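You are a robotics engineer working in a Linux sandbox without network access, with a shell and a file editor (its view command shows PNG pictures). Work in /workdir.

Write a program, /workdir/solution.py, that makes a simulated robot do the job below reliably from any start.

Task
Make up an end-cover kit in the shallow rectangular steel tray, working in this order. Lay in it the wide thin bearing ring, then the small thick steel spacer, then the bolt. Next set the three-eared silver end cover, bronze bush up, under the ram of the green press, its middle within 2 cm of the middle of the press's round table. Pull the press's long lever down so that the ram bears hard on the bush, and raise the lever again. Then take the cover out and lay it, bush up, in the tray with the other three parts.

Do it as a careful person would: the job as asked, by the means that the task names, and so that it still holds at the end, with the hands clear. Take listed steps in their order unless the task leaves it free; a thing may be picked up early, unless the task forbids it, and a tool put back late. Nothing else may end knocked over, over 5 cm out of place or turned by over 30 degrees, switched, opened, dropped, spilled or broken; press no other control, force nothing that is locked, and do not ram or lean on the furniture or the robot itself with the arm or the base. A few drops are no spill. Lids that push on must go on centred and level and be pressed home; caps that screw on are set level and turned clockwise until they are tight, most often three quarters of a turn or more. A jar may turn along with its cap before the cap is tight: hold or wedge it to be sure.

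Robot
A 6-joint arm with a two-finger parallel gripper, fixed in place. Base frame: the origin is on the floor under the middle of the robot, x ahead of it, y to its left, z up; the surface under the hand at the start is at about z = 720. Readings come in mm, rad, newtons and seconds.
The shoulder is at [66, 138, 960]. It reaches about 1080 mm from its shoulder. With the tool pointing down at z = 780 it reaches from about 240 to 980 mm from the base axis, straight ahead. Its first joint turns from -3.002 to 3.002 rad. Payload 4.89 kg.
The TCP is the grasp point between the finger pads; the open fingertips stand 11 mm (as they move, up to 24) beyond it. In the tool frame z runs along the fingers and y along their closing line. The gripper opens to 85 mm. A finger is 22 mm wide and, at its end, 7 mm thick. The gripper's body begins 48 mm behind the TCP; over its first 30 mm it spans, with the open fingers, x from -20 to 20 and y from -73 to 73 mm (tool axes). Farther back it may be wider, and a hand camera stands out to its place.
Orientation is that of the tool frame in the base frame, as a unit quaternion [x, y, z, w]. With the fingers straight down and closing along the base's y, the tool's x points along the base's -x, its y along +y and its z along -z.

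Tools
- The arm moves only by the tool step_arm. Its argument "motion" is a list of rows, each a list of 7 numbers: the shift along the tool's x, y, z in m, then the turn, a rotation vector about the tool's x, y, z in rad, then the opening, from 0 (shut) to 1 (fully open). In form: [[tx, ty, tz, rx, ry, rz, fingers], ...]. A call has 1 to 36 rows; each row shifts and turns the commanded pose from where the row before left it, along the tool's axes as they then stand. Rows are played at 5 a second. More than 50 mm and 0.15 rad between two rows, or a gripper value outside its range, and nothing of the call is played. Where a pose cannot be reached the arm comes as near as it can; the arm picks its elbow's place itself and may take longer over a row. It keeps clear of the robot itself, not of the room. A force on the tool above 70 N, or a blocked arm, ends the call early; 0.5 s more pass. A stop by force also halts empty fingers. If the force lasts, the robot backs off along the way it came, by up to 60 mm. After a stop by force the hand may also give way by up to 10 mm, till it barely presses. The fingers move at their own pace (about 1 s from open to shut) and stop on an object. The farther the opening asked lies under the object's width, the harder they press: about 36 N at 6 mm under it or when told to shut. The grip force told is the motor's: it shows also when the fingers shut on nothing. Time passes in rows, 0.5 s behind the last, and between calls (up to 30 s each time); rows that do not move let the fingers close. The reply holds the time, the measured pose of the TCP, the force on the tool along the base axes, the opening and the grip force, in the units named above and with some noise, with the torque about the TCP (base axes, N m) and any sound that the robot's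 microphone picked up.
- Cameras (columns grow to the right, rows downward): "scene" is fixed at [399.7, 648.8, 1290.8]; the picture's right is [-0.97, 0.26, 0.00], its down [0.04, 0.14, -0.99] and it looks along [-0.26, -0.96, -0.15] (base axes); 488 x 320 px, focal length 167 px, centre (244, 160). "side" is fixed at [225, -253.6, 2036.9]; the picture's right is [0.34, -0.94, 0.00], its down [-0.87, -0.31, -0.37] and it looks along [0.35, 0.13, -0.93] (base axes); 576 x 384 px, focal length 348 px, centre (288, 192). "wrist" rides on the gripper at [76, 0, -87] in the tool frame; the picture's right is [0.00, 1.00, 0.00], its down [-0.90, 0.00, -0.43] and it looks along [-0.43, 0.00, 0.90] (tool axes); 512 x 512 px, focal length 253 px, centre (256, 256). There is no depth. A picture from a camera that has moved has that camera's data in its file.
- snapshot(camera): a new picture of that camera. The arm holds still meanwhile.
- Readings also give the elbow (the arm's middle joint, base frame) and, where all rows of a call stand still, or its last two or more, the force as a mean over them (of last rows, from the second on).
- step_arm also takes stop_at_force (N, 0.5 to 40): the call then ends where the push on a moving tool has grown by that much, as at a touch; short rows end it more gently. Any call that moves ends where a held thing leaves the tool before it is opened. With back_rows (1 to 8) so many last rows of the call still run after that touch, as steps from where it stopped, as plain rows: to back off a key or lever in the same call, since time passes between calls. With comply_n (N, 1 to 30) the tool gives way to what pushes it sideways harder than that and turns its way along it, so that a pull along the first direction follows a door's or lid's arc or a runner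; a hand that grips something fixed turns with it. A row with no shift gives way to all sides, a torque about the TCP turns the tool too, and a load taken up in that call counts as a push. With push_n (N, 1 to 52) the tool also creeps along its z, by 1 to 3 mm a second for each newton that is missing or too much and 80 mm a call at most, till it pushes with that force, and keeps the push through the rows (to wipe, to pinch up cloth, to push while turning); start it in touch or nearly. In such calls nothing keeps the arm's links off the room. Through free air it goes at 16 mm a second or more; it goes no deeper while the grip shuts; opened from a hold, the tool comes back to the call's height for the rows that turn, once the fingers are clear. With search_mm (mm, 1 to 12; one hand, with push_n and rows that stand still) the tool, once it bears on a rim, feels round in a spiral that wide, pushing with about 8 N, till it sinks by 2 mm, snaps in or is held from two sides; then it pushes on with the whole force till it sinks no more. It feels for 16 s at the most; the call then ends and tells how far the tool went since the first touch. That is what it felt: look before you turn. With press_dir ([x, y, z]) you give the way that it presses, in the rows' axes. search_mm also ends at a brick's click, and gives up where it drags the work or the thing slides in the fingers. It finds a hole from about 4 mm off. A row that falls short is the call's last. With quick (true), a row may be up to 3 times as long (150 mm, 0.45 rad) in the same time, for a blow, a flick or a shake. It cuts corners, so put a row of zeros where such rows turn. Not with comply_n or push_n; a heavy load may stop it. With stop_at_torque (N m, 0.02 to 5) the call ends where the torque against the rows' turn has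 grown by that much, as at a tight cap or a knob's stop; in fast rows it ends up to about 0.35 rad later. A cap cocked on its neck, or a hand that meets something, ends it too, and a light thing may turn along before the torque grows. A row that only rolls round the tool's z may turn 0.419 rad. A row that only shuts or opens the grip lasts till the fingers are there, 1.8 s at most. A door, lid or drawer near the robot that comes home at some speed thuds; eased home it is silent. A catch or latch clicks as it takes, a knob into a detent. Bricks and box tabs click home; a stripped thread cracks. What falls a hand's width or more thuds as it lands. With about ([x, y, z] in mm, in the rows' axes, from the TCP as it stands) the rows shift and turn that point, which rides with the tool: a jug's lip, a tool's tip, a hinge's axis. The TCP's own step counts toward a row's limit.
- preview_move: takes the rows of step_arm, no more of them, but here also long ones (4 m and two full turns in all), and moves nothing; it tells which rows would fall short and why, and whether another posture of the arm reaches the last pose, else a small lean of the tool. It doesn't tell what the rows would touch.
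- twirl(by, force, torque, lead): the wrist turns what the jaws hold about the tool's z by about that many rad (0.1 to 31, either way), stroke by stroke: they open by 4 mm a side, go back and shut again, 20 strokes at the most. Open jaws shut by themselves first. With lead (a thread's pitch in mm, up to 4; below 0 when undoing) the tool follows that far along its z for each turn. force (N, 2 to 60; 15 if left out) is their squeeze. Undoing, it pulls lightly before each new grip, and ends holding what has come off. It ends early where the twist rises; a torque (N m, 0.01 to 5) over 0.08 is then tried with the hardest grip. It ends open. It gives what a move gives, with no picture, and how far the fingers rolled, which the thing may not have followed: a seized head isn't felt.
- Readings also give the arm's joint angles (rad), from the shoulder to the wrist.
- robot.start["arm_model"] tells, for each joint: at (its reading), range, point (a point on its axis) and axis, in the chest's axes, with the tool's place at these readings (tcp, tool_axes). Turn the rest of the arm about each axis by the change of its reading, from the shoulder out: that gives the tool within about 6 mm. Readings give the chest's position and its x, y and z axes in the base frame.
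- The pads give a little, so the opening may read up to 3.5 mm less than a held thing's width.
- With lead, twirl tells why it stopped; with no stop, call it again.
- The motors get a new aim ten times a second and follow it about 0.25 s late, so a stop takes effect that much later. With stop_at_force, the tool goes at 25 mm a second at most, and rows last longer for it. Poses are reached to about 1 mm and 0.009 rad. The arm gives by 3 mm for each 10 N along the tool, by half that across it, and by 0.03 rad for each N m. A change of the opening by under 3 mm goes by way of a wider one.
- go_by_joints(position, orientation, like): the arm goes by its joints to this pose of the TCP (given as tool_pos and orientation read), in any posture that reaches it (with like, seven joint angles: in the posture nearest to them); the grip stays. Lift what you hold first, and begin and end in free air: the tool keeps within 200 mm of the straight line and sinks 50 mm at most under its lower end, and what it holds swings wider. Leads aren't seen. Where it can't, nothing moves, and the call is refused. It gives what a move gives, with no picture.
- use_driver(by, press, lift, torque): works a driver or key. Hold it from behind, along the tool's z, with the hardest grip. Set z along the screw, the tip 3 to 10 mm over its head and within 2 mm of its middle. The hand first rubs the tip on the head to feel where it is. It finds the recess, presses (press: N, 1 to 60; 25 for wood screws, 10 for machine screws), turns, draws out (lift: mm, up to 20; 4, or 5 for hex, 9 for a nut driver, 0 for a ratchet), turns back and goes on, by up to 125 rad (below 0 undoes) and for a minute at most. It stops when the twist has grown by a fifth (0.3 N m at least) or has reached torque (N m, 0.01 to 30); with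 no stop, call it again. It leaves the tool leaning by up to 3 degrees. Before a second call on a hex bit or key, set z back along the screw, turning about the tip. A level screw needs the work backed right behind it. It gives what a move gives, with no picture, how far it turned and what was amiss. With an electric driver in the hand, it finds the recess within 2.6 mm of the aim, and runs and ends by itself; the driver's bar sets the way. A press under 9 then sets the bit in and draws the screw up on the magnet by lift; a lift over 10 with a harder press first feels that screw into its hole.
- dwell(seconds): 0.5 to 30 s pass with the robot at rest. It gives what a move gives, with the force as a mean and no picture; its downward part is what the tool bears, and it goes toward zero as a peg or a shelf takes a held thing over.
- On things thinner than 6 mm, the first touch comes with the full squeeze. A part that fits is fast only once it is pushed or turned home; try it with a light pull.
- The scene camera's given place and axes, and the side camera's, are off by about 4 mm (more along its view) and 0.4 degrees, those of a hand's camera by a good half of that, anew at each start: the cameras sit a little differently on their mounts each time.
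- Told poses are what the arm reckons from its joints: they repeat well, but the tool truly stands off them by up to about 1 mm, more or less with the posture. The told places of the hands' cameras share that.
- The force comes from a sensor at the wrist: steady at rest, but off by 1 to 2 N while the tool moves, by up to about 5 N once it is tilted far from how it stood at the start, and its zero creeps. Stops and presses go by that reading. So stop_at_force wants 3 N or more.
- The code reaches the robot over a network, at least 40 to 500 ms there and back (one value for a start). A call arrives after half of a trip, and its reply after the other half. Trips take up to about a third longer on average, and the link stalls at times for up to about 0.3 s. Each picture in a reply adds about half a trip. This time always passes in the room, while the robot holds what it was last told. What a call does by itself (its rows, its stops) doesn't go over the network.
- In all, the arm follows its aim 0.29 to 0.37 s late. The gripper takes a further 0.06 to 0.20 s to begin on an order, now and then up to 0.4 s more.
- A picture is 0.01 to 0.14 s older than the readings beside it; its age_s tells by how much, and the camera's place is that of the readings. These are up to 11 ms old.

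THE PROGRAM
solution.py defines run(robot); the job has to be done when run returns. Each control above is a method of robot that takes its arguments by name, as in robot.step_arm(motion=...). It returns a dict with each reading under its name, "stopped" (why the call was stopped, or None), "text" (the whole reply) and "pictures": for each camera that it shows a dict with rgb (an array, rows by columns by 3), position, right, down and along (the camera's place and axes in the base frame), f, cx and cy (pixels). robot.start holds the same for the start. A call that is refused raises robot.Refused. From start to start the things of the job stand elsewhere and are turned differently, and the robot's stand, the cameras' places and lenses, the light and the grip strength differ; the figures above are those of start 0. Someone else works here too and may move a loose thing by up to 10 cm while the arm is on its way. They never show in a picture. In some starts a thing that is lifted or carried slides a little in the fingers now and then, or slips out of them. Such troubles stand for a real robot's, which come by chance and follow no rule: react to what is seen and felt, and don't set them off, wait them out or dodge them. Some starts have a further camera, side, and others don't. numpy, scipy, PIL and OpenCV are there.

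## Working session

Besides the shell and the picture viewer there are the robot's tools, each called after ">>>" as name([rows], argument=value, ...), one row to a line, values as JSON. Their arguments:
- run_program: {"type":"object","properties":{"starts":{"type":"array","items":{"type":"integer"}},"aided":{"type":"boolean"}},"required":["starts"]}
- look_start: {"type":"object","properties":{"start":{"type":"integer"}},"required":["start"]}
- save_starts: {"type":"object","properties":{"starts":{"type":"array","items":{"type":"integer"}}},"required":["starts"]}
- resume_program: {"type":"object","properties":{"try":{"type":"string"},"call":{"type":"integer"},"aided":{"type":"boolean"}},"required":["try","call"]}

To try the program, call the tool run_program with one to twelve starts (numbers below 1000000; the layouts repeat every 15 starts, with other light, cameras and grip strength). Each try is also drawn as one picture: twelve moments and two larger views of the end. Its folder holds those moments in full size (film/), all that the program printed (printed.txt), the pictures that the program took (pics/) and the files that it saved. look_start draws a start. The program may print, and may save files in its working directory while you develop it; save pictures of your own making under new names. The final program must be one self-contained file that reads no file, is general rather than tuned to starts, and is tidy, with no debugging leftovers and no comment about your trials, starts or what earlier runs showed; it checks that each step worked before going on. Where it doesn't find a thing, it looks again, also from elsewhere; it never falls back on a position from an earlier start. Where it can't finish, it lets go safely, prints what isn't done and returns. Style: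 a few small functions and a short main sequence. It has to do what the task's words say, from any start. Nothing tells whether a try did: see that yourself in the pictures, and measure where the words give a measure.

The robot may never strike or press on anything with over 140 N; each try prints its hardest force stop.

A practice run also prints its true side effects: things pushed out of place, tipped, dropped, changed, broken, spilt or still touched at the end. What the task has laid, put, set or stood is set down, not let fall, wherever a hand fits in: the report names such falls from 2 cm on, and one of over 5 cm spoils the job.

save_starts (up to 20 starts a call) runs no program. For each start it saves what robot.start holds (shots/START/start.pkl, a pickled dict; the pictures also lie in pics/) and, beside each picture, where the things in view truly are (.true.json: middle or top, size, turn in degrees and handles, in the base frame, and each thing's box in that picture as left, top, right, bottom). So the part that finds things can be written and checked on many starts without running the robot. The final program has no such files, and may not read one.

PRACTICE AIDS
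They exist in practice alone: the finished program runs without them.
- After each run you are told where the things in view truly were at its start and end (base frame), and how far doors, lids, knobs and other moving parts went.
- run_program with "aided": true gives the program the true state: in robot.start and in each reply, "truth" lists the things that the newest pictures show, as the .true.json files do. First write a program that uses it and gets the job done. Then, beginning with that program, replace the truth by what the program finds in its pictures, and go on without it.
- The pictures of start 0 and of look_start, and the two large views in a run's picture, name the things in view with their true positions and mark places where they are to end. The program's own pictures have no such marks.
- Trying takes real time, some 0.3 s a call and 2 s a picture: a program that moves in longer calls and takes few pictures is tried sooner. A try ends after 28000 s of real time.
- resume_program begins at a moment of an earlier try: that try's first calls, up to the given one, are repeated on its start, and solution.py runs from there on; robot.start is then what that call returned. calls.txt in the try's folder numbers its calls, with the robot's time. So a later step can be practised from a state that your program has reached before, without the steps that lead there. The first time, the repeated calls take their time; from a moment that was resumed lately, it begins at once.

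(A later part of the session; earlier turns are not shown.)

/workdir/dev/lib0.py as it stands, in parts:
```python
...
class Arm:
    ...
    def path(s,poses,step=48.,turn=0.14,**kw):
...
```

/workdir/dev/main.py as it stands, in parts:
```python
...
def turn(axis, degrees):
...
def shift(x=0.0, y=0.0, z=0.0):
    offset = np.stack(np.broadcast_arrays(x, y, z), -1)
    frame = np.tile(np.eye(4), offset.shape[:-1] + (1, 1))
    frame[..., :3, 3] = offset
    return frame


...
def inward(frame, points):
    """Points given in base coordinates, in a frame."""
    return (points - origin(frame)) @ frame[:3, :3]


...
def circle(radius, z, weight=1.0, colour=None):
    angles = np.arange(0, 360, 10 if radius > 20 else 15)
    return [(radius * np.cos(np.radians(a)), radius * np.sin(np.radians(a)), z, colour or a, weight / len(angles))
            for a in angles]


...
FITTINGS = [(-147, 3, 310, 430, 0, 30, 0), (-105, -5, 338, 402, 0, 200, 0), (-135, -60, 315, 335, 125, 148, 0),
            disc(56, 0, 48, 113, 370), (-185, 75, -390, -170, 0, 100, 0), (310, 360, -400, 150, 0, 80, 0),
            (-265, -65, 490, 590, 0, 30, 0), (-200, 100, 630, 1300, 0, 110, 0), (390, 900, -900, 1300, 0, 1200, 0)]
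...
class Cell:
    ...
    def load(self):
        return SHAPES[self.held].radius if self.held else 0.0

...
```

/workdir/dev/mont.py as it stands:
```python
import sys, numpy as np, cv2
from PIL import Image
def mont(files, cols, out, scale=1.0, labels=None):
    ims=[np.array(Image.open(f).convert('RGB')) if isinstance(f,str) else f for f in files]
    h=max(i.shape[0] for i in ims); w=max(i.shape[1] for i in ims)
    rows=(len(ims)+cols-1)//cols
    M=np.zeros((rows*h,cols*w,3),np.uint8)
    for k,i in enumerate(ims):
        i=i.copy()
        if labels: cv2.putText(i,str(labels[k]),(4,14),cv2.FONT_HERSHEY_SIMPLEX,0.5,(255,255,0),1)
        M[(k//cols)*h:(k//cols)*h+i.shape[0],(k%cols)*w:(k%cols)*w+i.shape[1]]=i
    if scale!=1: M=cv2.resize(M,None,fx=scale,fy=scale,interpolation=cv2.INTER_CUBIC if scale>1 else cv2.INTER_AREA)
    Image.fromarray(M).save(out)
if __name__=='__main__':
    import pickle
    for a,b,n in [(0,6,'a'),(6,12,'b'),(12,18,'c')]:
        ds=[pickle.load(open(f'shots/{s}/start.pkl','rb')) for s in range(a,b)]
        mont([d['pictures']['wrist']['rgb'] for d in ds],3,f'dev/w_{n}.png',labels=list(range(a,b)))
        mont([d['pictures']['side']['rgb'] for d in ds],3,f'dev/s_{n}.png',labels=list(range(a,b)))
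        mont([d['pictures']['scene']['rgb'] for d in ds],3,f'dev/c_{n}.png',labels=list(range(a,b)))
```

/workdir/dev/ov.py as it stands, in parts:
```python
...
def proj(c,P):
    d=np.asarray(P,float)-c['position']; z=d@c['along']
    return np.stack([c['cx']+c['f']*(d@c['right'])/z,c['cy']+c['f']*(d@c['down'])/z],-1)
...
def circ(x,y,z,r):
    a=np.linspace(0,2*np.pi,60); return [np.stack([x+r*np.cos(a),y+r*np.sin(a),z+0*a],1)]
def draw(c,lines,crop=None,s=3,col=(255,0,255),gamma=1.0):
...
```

```bash
cd /workdir; d=runs/006_start1; grep -n -B9 -A7 'blocked' $d/log.txt | sed 's/hardest press of base, trunk or arm so far/HP/' | cut -c1-260 | head -40
```

```text
189-> pick_up end cover 50
190-  t=299.5 p=[579.4, -350.1, 995.1] e=[ 0.   0.  -0.1] F=[2.0, -1.0, 2.2] w=75.2 g=0.1 HP: 46 N
191-  t=302.6 p=[588.3, -397.2, 831.5] e=[-1.1  0.  -0.1] F=[3.5, -1.7, 3.6] w=75.2 g=0.0 HP: 46 N
192-  t=309.2 p=[719.0, -397.7, 799.1] e=[-0.4 -0.5 -0.5] F=[2.9, -1.4, 3.5] w=75.2 g=0.0 HP: 46 N
193-  t=310.8 p=[719.0, -397.6, 792.1] e=[-0.4 -0.4  0.5] F=[3.1, -1.5, 3.5] w=75.2 g=0.0 HP: 46 N
194-  t=313.1 p=[719.0, -397.5, 792.1] e=[-0.4 -0.3  0.5] F=[4.0, -1.7, 3.7] w=54.0 g=23.3 HP: 46 N
195-  t=315.9 p=[649.7, -397.5, 800.0] e=[ 0.3 -0.3  0.4] F=[3.4, -1.6, 1.2] w=54.0 g=23.4 HP: 46 N
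196-  t=317.5 p=[589.7, -397.1, 831.3] e=[ 0.3  0.1 -0.3] F=[4.0, -1.4, 1.2] w=54.0 g=23.7 HP: 46 N
197-> set_down end cover 50
198:  t=327.2 p=[935.3, -272.9, 918.3] e=[ -9.3 -22.6  73.7] F=[3.6, -1.3, -0.3] w=54.0 g=23.8 the wrist leant on something, up to 64 N HP: 46 N stops so far: 1 stopped in row 3: the arm was blocked (hand on something outside); the commanded pose is now the me
199:!  set_down stopped in row 3: the arm was blocked (hand on something outside); the commanded pose is now the measured one
200-> recover
201-  t=328.6 p=[935.3, -273.0, 918.2] e=[ 0.  -0.1 -0.1] F=[3.4, -1.5, 2.1] w=69.6 g=0.1 the wrist leant on something, up to 6 N heard: thud HP: 46 N stops so far: 1
202-  t=330.6 p=[935.4, -272.3, 968.3] e=[0.1 0.6 0. ] F=[3.9, -2.0, 1.6] w=69.6 g=0.0 HP: 46 N stops so far: 1
203-> locate end cover
204-  t=333.1 p=[754.3, -247.6, 992.8] e=[0.5 0.1 0.3] F=[1.2, -0.6, 1.0] w=69.6 g=0.0 HP: 46 N stops so far: 1
205-SPOT end cover v=[32] r=120 fit=0.00 at [ 938. -280.  720.] 44 err [0. 0. 0.] 0.0 tilt 15 (0.0s)
206-  t=338.0 p=[582.6, -346.2, 992.6] e=[0.9 0.9 0.1] F=[1.6, -0.5, 1.9] w=69.6 g=0.0 HP: 46 N stops so far: 1
```

View /workdir/dev/a.png

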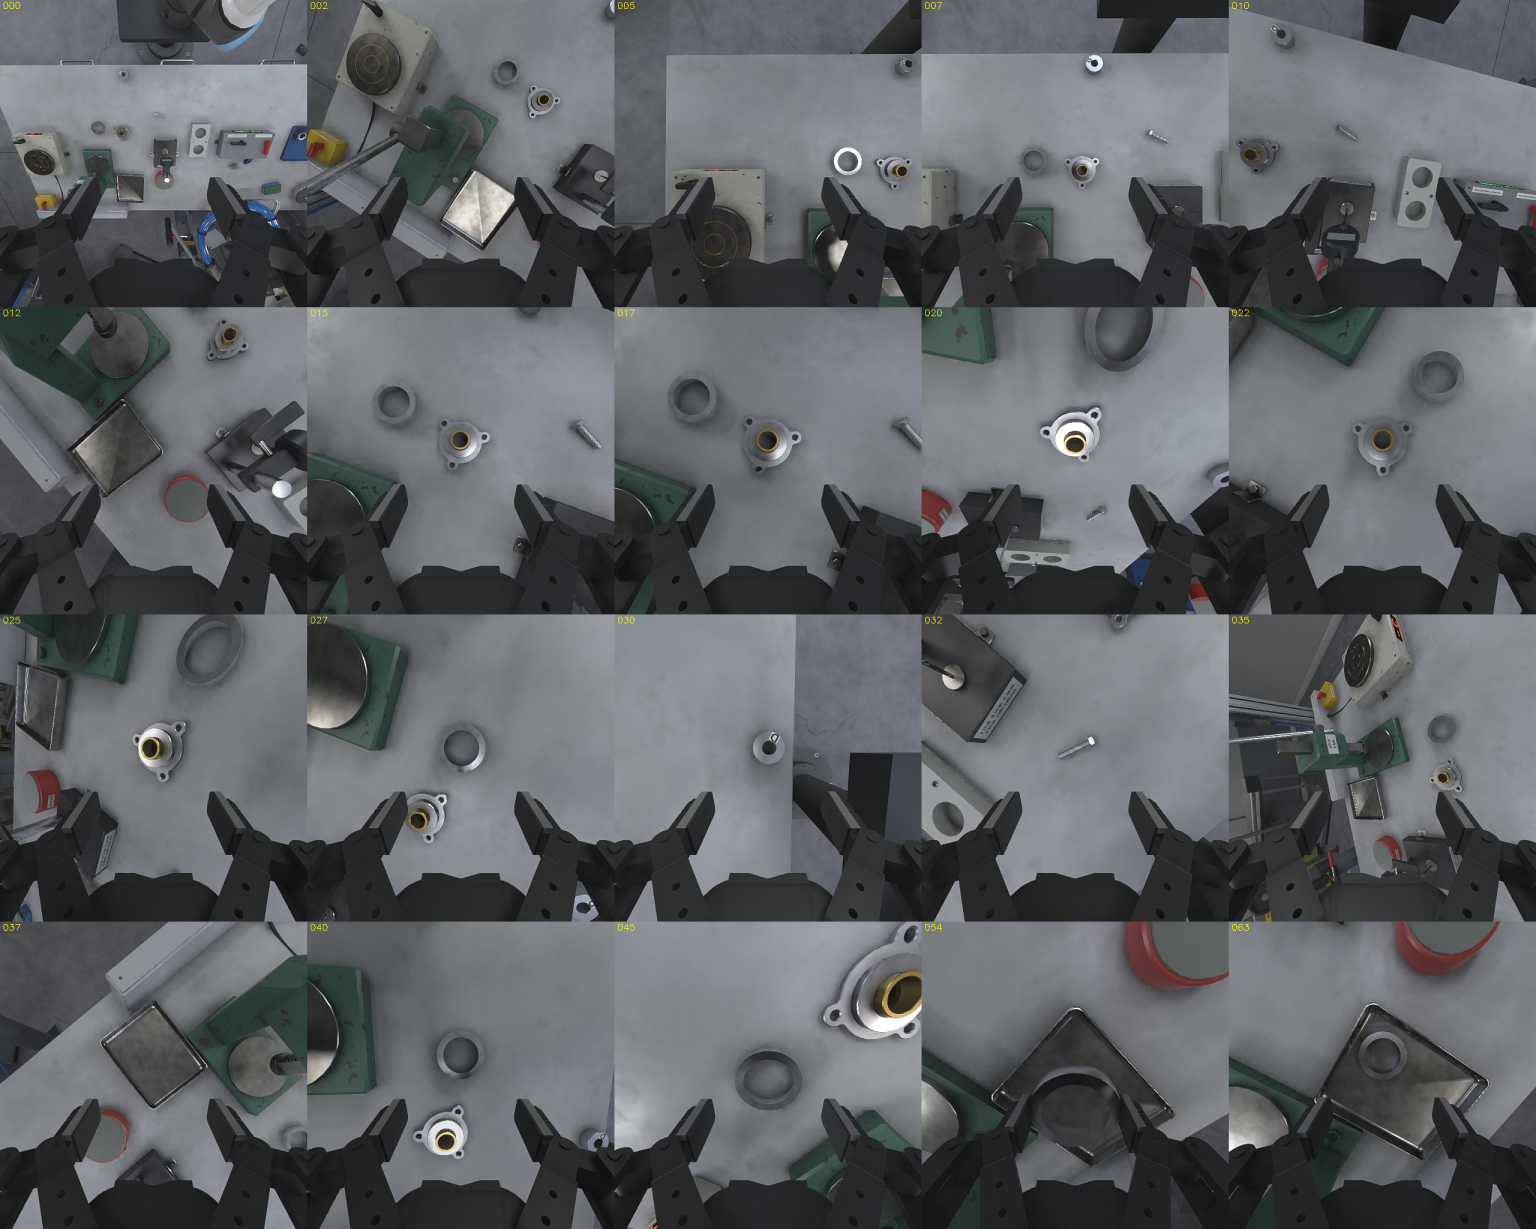

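```bash
cd /workdir; d=runs/006_start1; ls $d/film; grep -n 'PLAN\|leant\|hardest' $d/log.txt | sed 's/hardest press of base, trunk or arm so far/HP/' | awk '/PLAN/||/leant/||c++<2' | cut -c1-250; python3 - <<'E'
import sys,glob; sys.path.insert(0,'dev')
from mont import mont
f=sorted(glob.glob('runs/006_start1/film/*'))
mont(f[-3:]+['runs/006_start1/pics/000_side.png'],2,'dev/a.png',1.2)
E
```

```text
00_0s.png
01_21s.png
02_43s.png
03_67s.png
04_87s.png
05_109s.png
06_141s.png
07_169s.png
08_202s.png
09_242s.png
10_303s.png
11_354s.png
47:PLAN bearing ring tilt 0 from [ 520. -374.  720.] -50 to [ 855.1 -204.4  723. ] -47
73:PLAN spacer tilt 20 from [ 278. -222.  720.] -148 to [ 851.8 -278.9  723. ] -62
99:PLAN bolt tilt 0 from [461. -60. 720.] -116 to [ 933.7 -189.2  723. ] 13
119:  t=179.7 p=[933.9, -154.1, 848.1] e=[ -0.8 -11.9   2.8] F=[1.0, -0.3, 0.5] w=22.4 g=0.0 the wrist leant on something, up to 46 N HP: 46 N
122:  t=183.3 p=[593.1, -240.3, 872.0] e=[ 1.9  7.3 -1.5] F=[-0.2, 0.4, -1.1] w=22.4 g=0.0 the wrist leant on something, up to 47 N HP: 46 N
125:PLAN end cover tilt 50 from [ 543. -253.  720.] -44 to [ 727. -400.  760.] -20
127:  t=185.4 p=[593.3, -240.3, 871.8] e=[ 0.2  0.  -0.2] F=[-0.4, 0.7, -1.3] w=75.2 g=0.0 HP: 46 N
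128:  t=190.6 p=[537.3, -247.5, 841.5] e=[ 0.1 -0.1 -0.1] F=[4.4, -2.3, 3.4] w=75.2 g=0.1 HP: 46 N
188:PLAN end cover tilt 50 from [ 727. -400.  760.] -20 to [ 944.3 -258.4  723. ] -92
198:  t=327.2 p=[935.3, -272.9, 918.3] e=[ -9.3 -22.6  73.7] F=[3.6, -1.3, -0.3] w=54.0 g=23.8 the wrist leant on something, up to 64 N HP: 46 N stops so far: 1 stopped in row 3: the arm was blocked (hand on something outside); the commanded pose is 
201:  t=328.6 p=[935.3, -273.0, 918.2] e=[ 0.  -0.1 -0.1] F=[3.4, -1.5, 2.1] w=69.6 g=0.1 the wrist leant on something, up to 6 N heard: thud HP: 46 N stops so far: 1
```

View /workdir/dev/a.png

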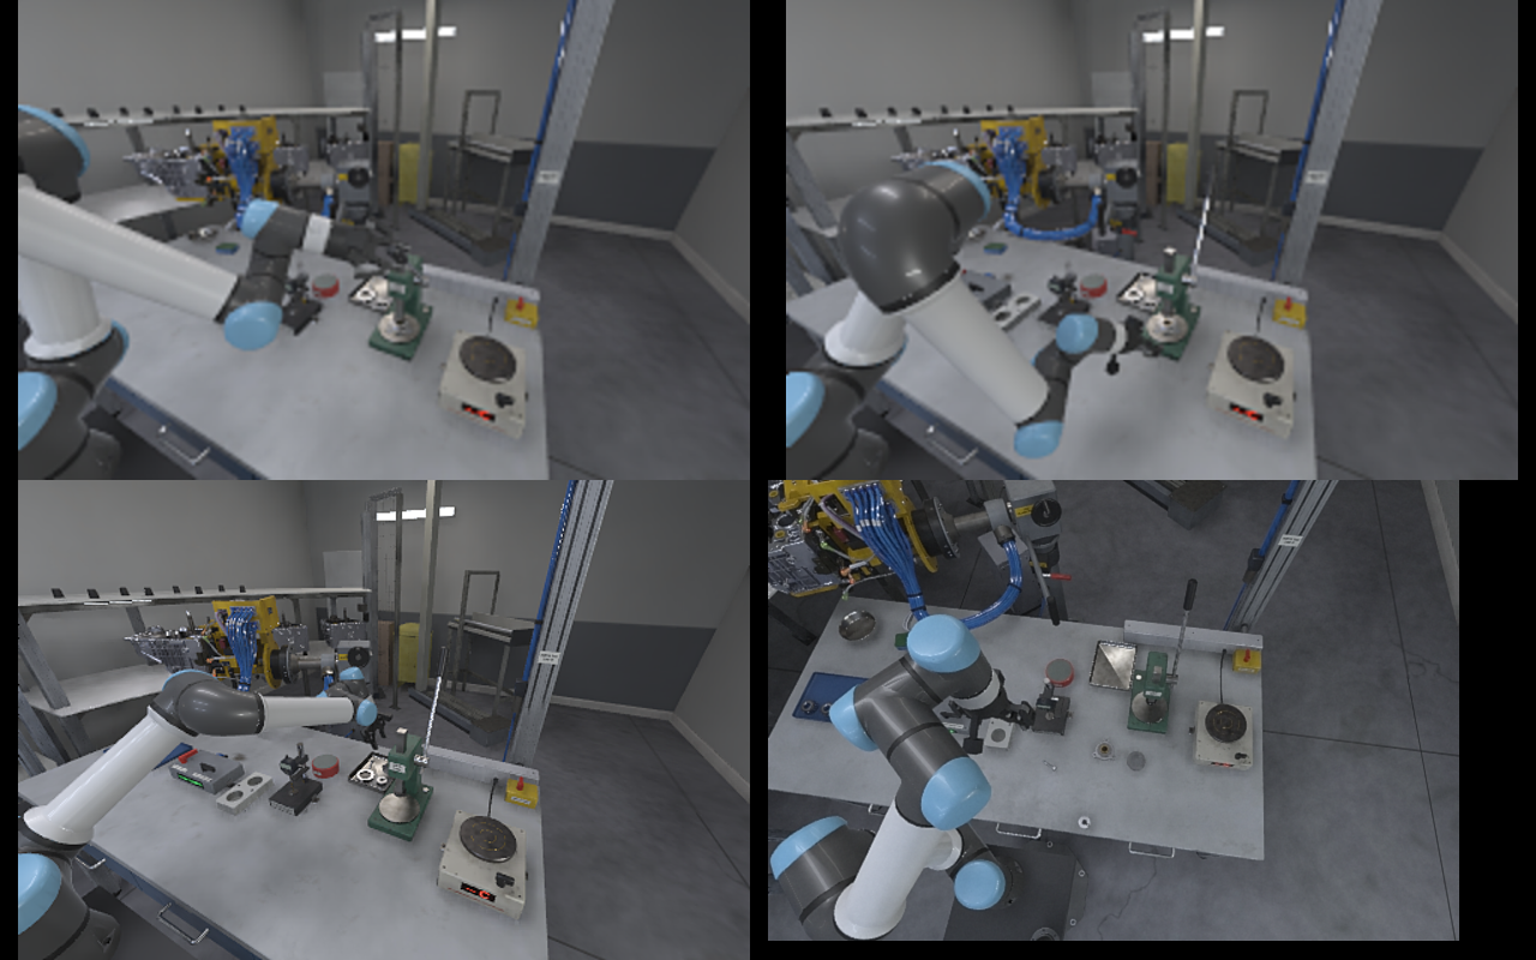

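```bash
cd /workdir; cat > dev/pf.py <<'E'
import sys,json,glob; sys.path.insert(0,'dev')
import numpy as np, cv2
from ov import *
from mont import mont
import main as M
def press_frame(n):
    for f in glob.glob(f'shots/{n}/pics/*.true.json'):
        for t in json.load(open(f))['things']:
            if t['name']=='arbor press table' and 'top' in t: return M.shift(t['top'][0],t['top'][1],720)@M.turn('z',t['yaw']+90)
def in_pf(c,F):
    d=dict(c); d['position']=M.inward(F,c['position'])
    for k in('right','down','along'): d[k]=c[k]@F[:3,:3]
    return d
def cam(n,name): return in_pf(load(f'shots/{n}/pics/000_{name}.png'),press_frame(n))
E
python3 - <<'E'
import sys; sys.path.insert(0,'dev')
from pf import *
for n in range(20):
    try: print(n,cam(n,'side')['position'],cam(n,'scene')['position'],cam(n,'wrist')['position'])
    except Exception as e: print(n,e)
ims=[];lab=[]
for n,k in [(1,'side'),(0,'side'),(3,'side'),(1,'wrist'),(1,'scene'),(0,'scene'),(2,'scene'),(2,'wrist')]:
    c=cam(n,k); u,v=proj(c,[380,330,400]).astype(int); h=70 if k!='scene' else 45
    u=int(np.clip(u,h,c['rgb'].shape[1]-h)); v=int(np.clip(v,h,c['rgb'].shape[0]-h))
    ims.append(cv2.resize(draw(c,[],(u-h,v-h,u+h,v+h),3,gamma=.7),(420,420))); lab.append(f'{n}{k} {u-h},{v-h} x{420/2/h:.2f}')
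mont(ims,4,'dev/a.png',1,lab)
E
```

```text
0 [-505.    -3.6 1316.9] [-330.3  898.8  570.8] [-437.   370.8  786.5]
1 [-584.7   61.3 1370.2] [-679.  -249.6  730.5] [-427.7  311.   768. ]
2 [  53.   -80.  1334.1] [-559.   849.4  570.8] [-457.5  178.7  743.8]
3 [-164.5  465.4 1286.6] [-900.5  834.6  570.9] [-502.8   73.   784. ]
4 [-166.1   93.7 1367.9] [-559.4 -299.   570.5] [-468.   335.1  743.2]
5 [ -60.5  281.9 1367.6] [-679.1 -249.3  730.4] [-453.4  235.1  765.5]
6 [  23.  -188.7 1353.5] [-329.6  948.9  570.7] [-539.4   17.1  742.3]
7 [  89.5  -21.  1362. ] [-1128.8   550.2   730.7] [-372.6  385.1  742.8]
8 [-309.2  242.8 1431. ] [-380.1 1098.9  730.5] [-660.9  -63.   766.2]
9 [-313.2 -178.5 1322.8] [-729.1 -399.4  730.5] [-478.5  157.2  742.8]
10 [-340.8  310.9 1338.8] [-509.2 -249.1  730.4] [-489.2  175.8  742.5]
11 [-353.3   25.9 1382.5] [-983.2 -315.   730.5] [-364.2  472.8  742.6]
12 [-217.1  594.1 1349.4] [-679.3 -199.3  730.3] [-423.2  365.1  742.8]
13 [ 173.1  -42.3 1306.4] [-729.4 -299.   730.5] [-612.5   49.2  743.4]
14 [ -70.9  320.1 1354. ] [-329.8  848.8  570.7] [-611.2   14.7  793.8]
15 [ 172.6  351.6 1334.8] [-679.1 -249.4  730.4] [-418.8  263.8  743. ]
16 [-116.2  528.9 1375.8] [-679.4 -249.   730.5] [-430.1  299.9  743.3]
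17 [ -16.5 -139.1 1321.2] [-729.2 -299.1  570.6] [-473.3  420.3  742.8]
18 [  57.4  402.6 1310.4] [-1133.7   813.5   730.7] [-548.6  341.6  783.9]
19 [-502.6  119.4 1309.9] [-559.2 -299.1  570.5] [-471.2  399.2  742.9]
```

View /workdir/dev/a.png

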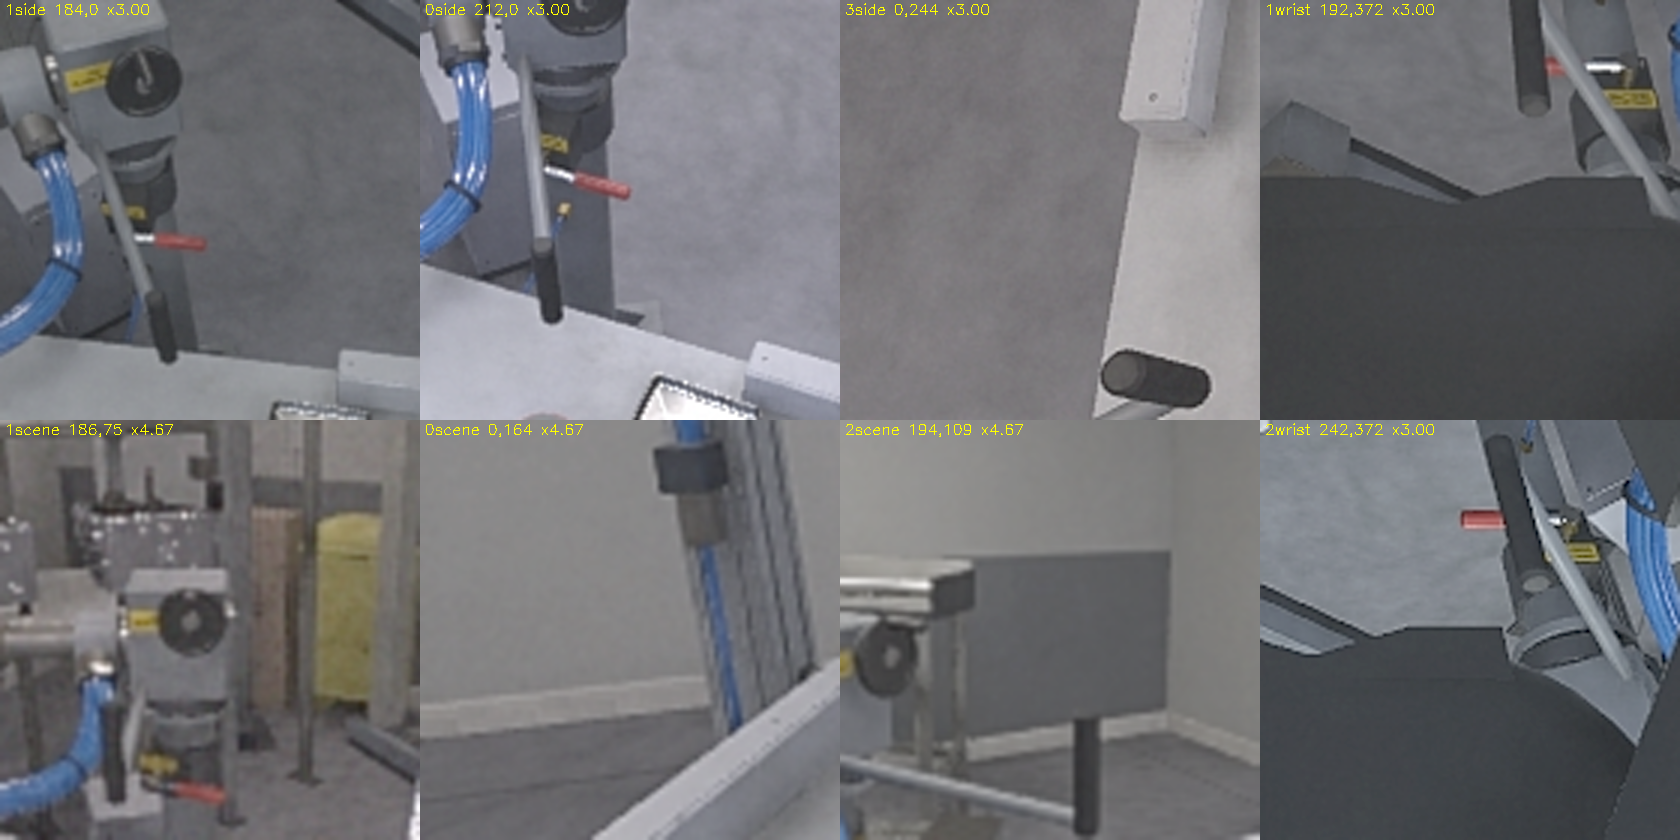

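```bash
cd /workdir; python3 - <<'E'
import sys; sys.path.insert(0,'dev')
from pf import *
top=tri([(cam(1,'side'),236,99.3),(cam(0,'side'),253,81),(cam(3,'side'),94.7,368.7),(cam(1,'wrist'),283.7,407),(cam(2,'scene'),246.7,172.8)])
bot=tri([(cam(1,'side'),240,119),(cam(3,'side'),117,372),(cam(2,'scene'),246.7,197.9)])
print(top,bot)
def lines(B):
    L=[]
    for x0,x1,y0,y1,z0,z1,r in B:
        L+=box(x0,x1,y0,y1,z0,z1) if r==0 else circ(x0,y0,z0,r)+circ(x0,y0,z1,r)
    return L
L=lines(M.FITTINGS[:-1])+[np.array([top,bot])]+lines(M.BENCH_TOP)
ims=[draw(cam(n,'side'),L,None,1.4,gamma=.8) for n in (18,16,15,12)]
mont(ims,2,'dev/a.png',1,[18,16,15,12])
E
```

```text
[217.1 382.8 335.2] [217.1 381.2 200.3]
```

View /workdir/dev/a.png

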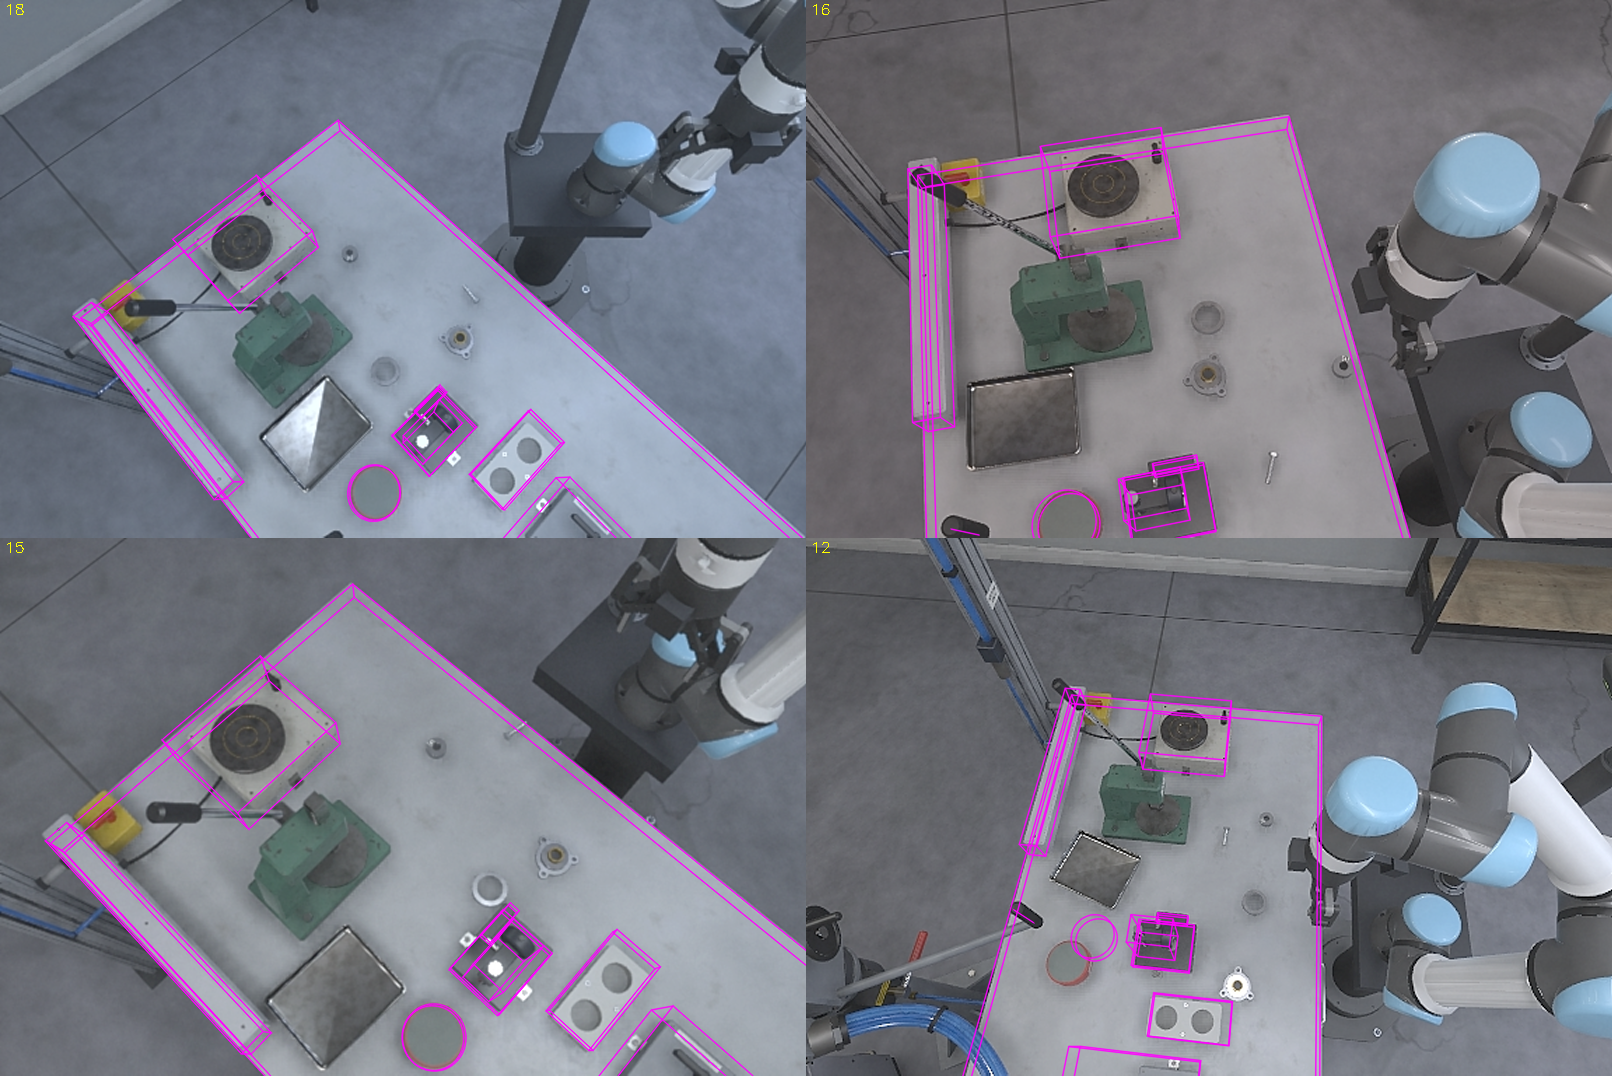

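```bash
cd /workdir; python3 - <<'E'
import sys; sys.path.insert(0,'dev')
from pf import *
import collections
P=collections.defaultdict(dict)
for n in range(15):
    F=press_frame(n)
    for f in glob.glob(f'shots/{n}/pics/*.true.json'):
        for t in json.load(open(f))['things']:
            if 'centre' in t: P[t['name']][n]=M.inward(F,np.array(t['centre'])).round().astype(int).tolist(),t.get('size')
for k,v in P.items():
    a=np.array([x[0] for x in v.values()])
    print(k,len(v),a.min(0),a.max(0),list(v.values())[0][1])
print({n:x[0][:2] for n,x in P['red degreaser wick tin'].items()})
ims=[]
for n in (0,3,7,8,11,18):
    ims.append(draw(load(f'shots/{n}/pics/000_scene.png'),box(-200,178,-225,150,780,797),None,1.1,gamma=.8))
mont(ims,3,'dev/a.png',1,[0,3,7,8,11,18])
E
```

```text
bearing outer ring 15 [-395 -155    8] [-86 357   8] [69.0, 66.0, 16.0]
steel drip tray 15 [-66 163  12] [184 214  12] [170.0, 210.0, 25.0]
steel spacer 15 [-452 -149    9] [-105  265    9] [42.0, 42.0, 18.0]
bolt 15 [-470  -59    9] [-174  340    9] [58.0, 20.0, 17.0]
bearing end cover 15 [-340   60   10] [-41 452  10] [84.0, 84.0, 20.0]
press lever 15 [103 -59 366] [103 -59 366] None
{}
```

View /workdir/dev/a.png

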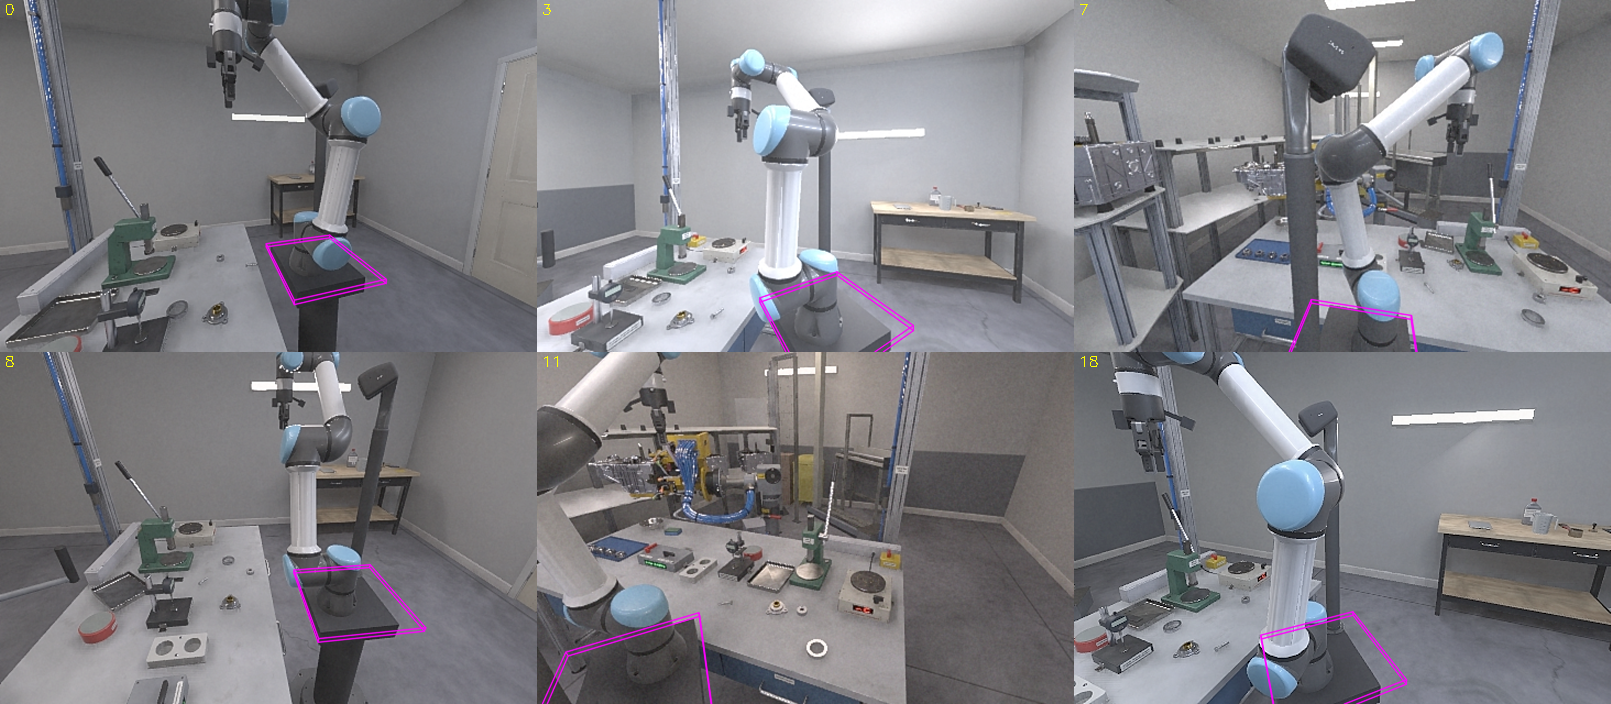

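```bash
cd /workdir; python3 - <<'E'
import sys; sys.path.insert(0,'dev')
from pf import *
L=lambda n,k: load(f'shots/{n}/pics/000_{k}.png')
print('base',tri([(L(18,'side'),376,103.6),(L(16,'side'),526,248)]))
print('top',tri([(L(8,'scene'),343.6,23.6),(L(7,'scene'),231,50),(L(18,'scene'),221.8,57),(L(3,'scene'),259,87)]))
ims=[]
for n in range(15):
    c=cam(n,'side'); x,y=np.meshgrid(np.arange(400,-500,-3.),np.arange(700,-450,-3.),indexing='ij')
    p=proj(c,np.stack([x,y,0*x+35],-1)).astype(np.float32)
    im=cv2.remap(c['rgb'],p[...,0],p[...,1],cv2.INTER_LINEAR)
    q=lambda X,Y:(int((700-Y)/3),int((400-X)/3))
    cv2.circle(im,q(113,370),19,(255,255,0),1); cv2.circle(im,q(0,0),2,(255,0,255),1)
    ims.append(im)
mont(ims,5,'dev/a.png',.85,list(range(15)))
E
```

```text
base [ -83.1 -170.5  799.5]
top [ -38.7 -142.2 1562.5]
```

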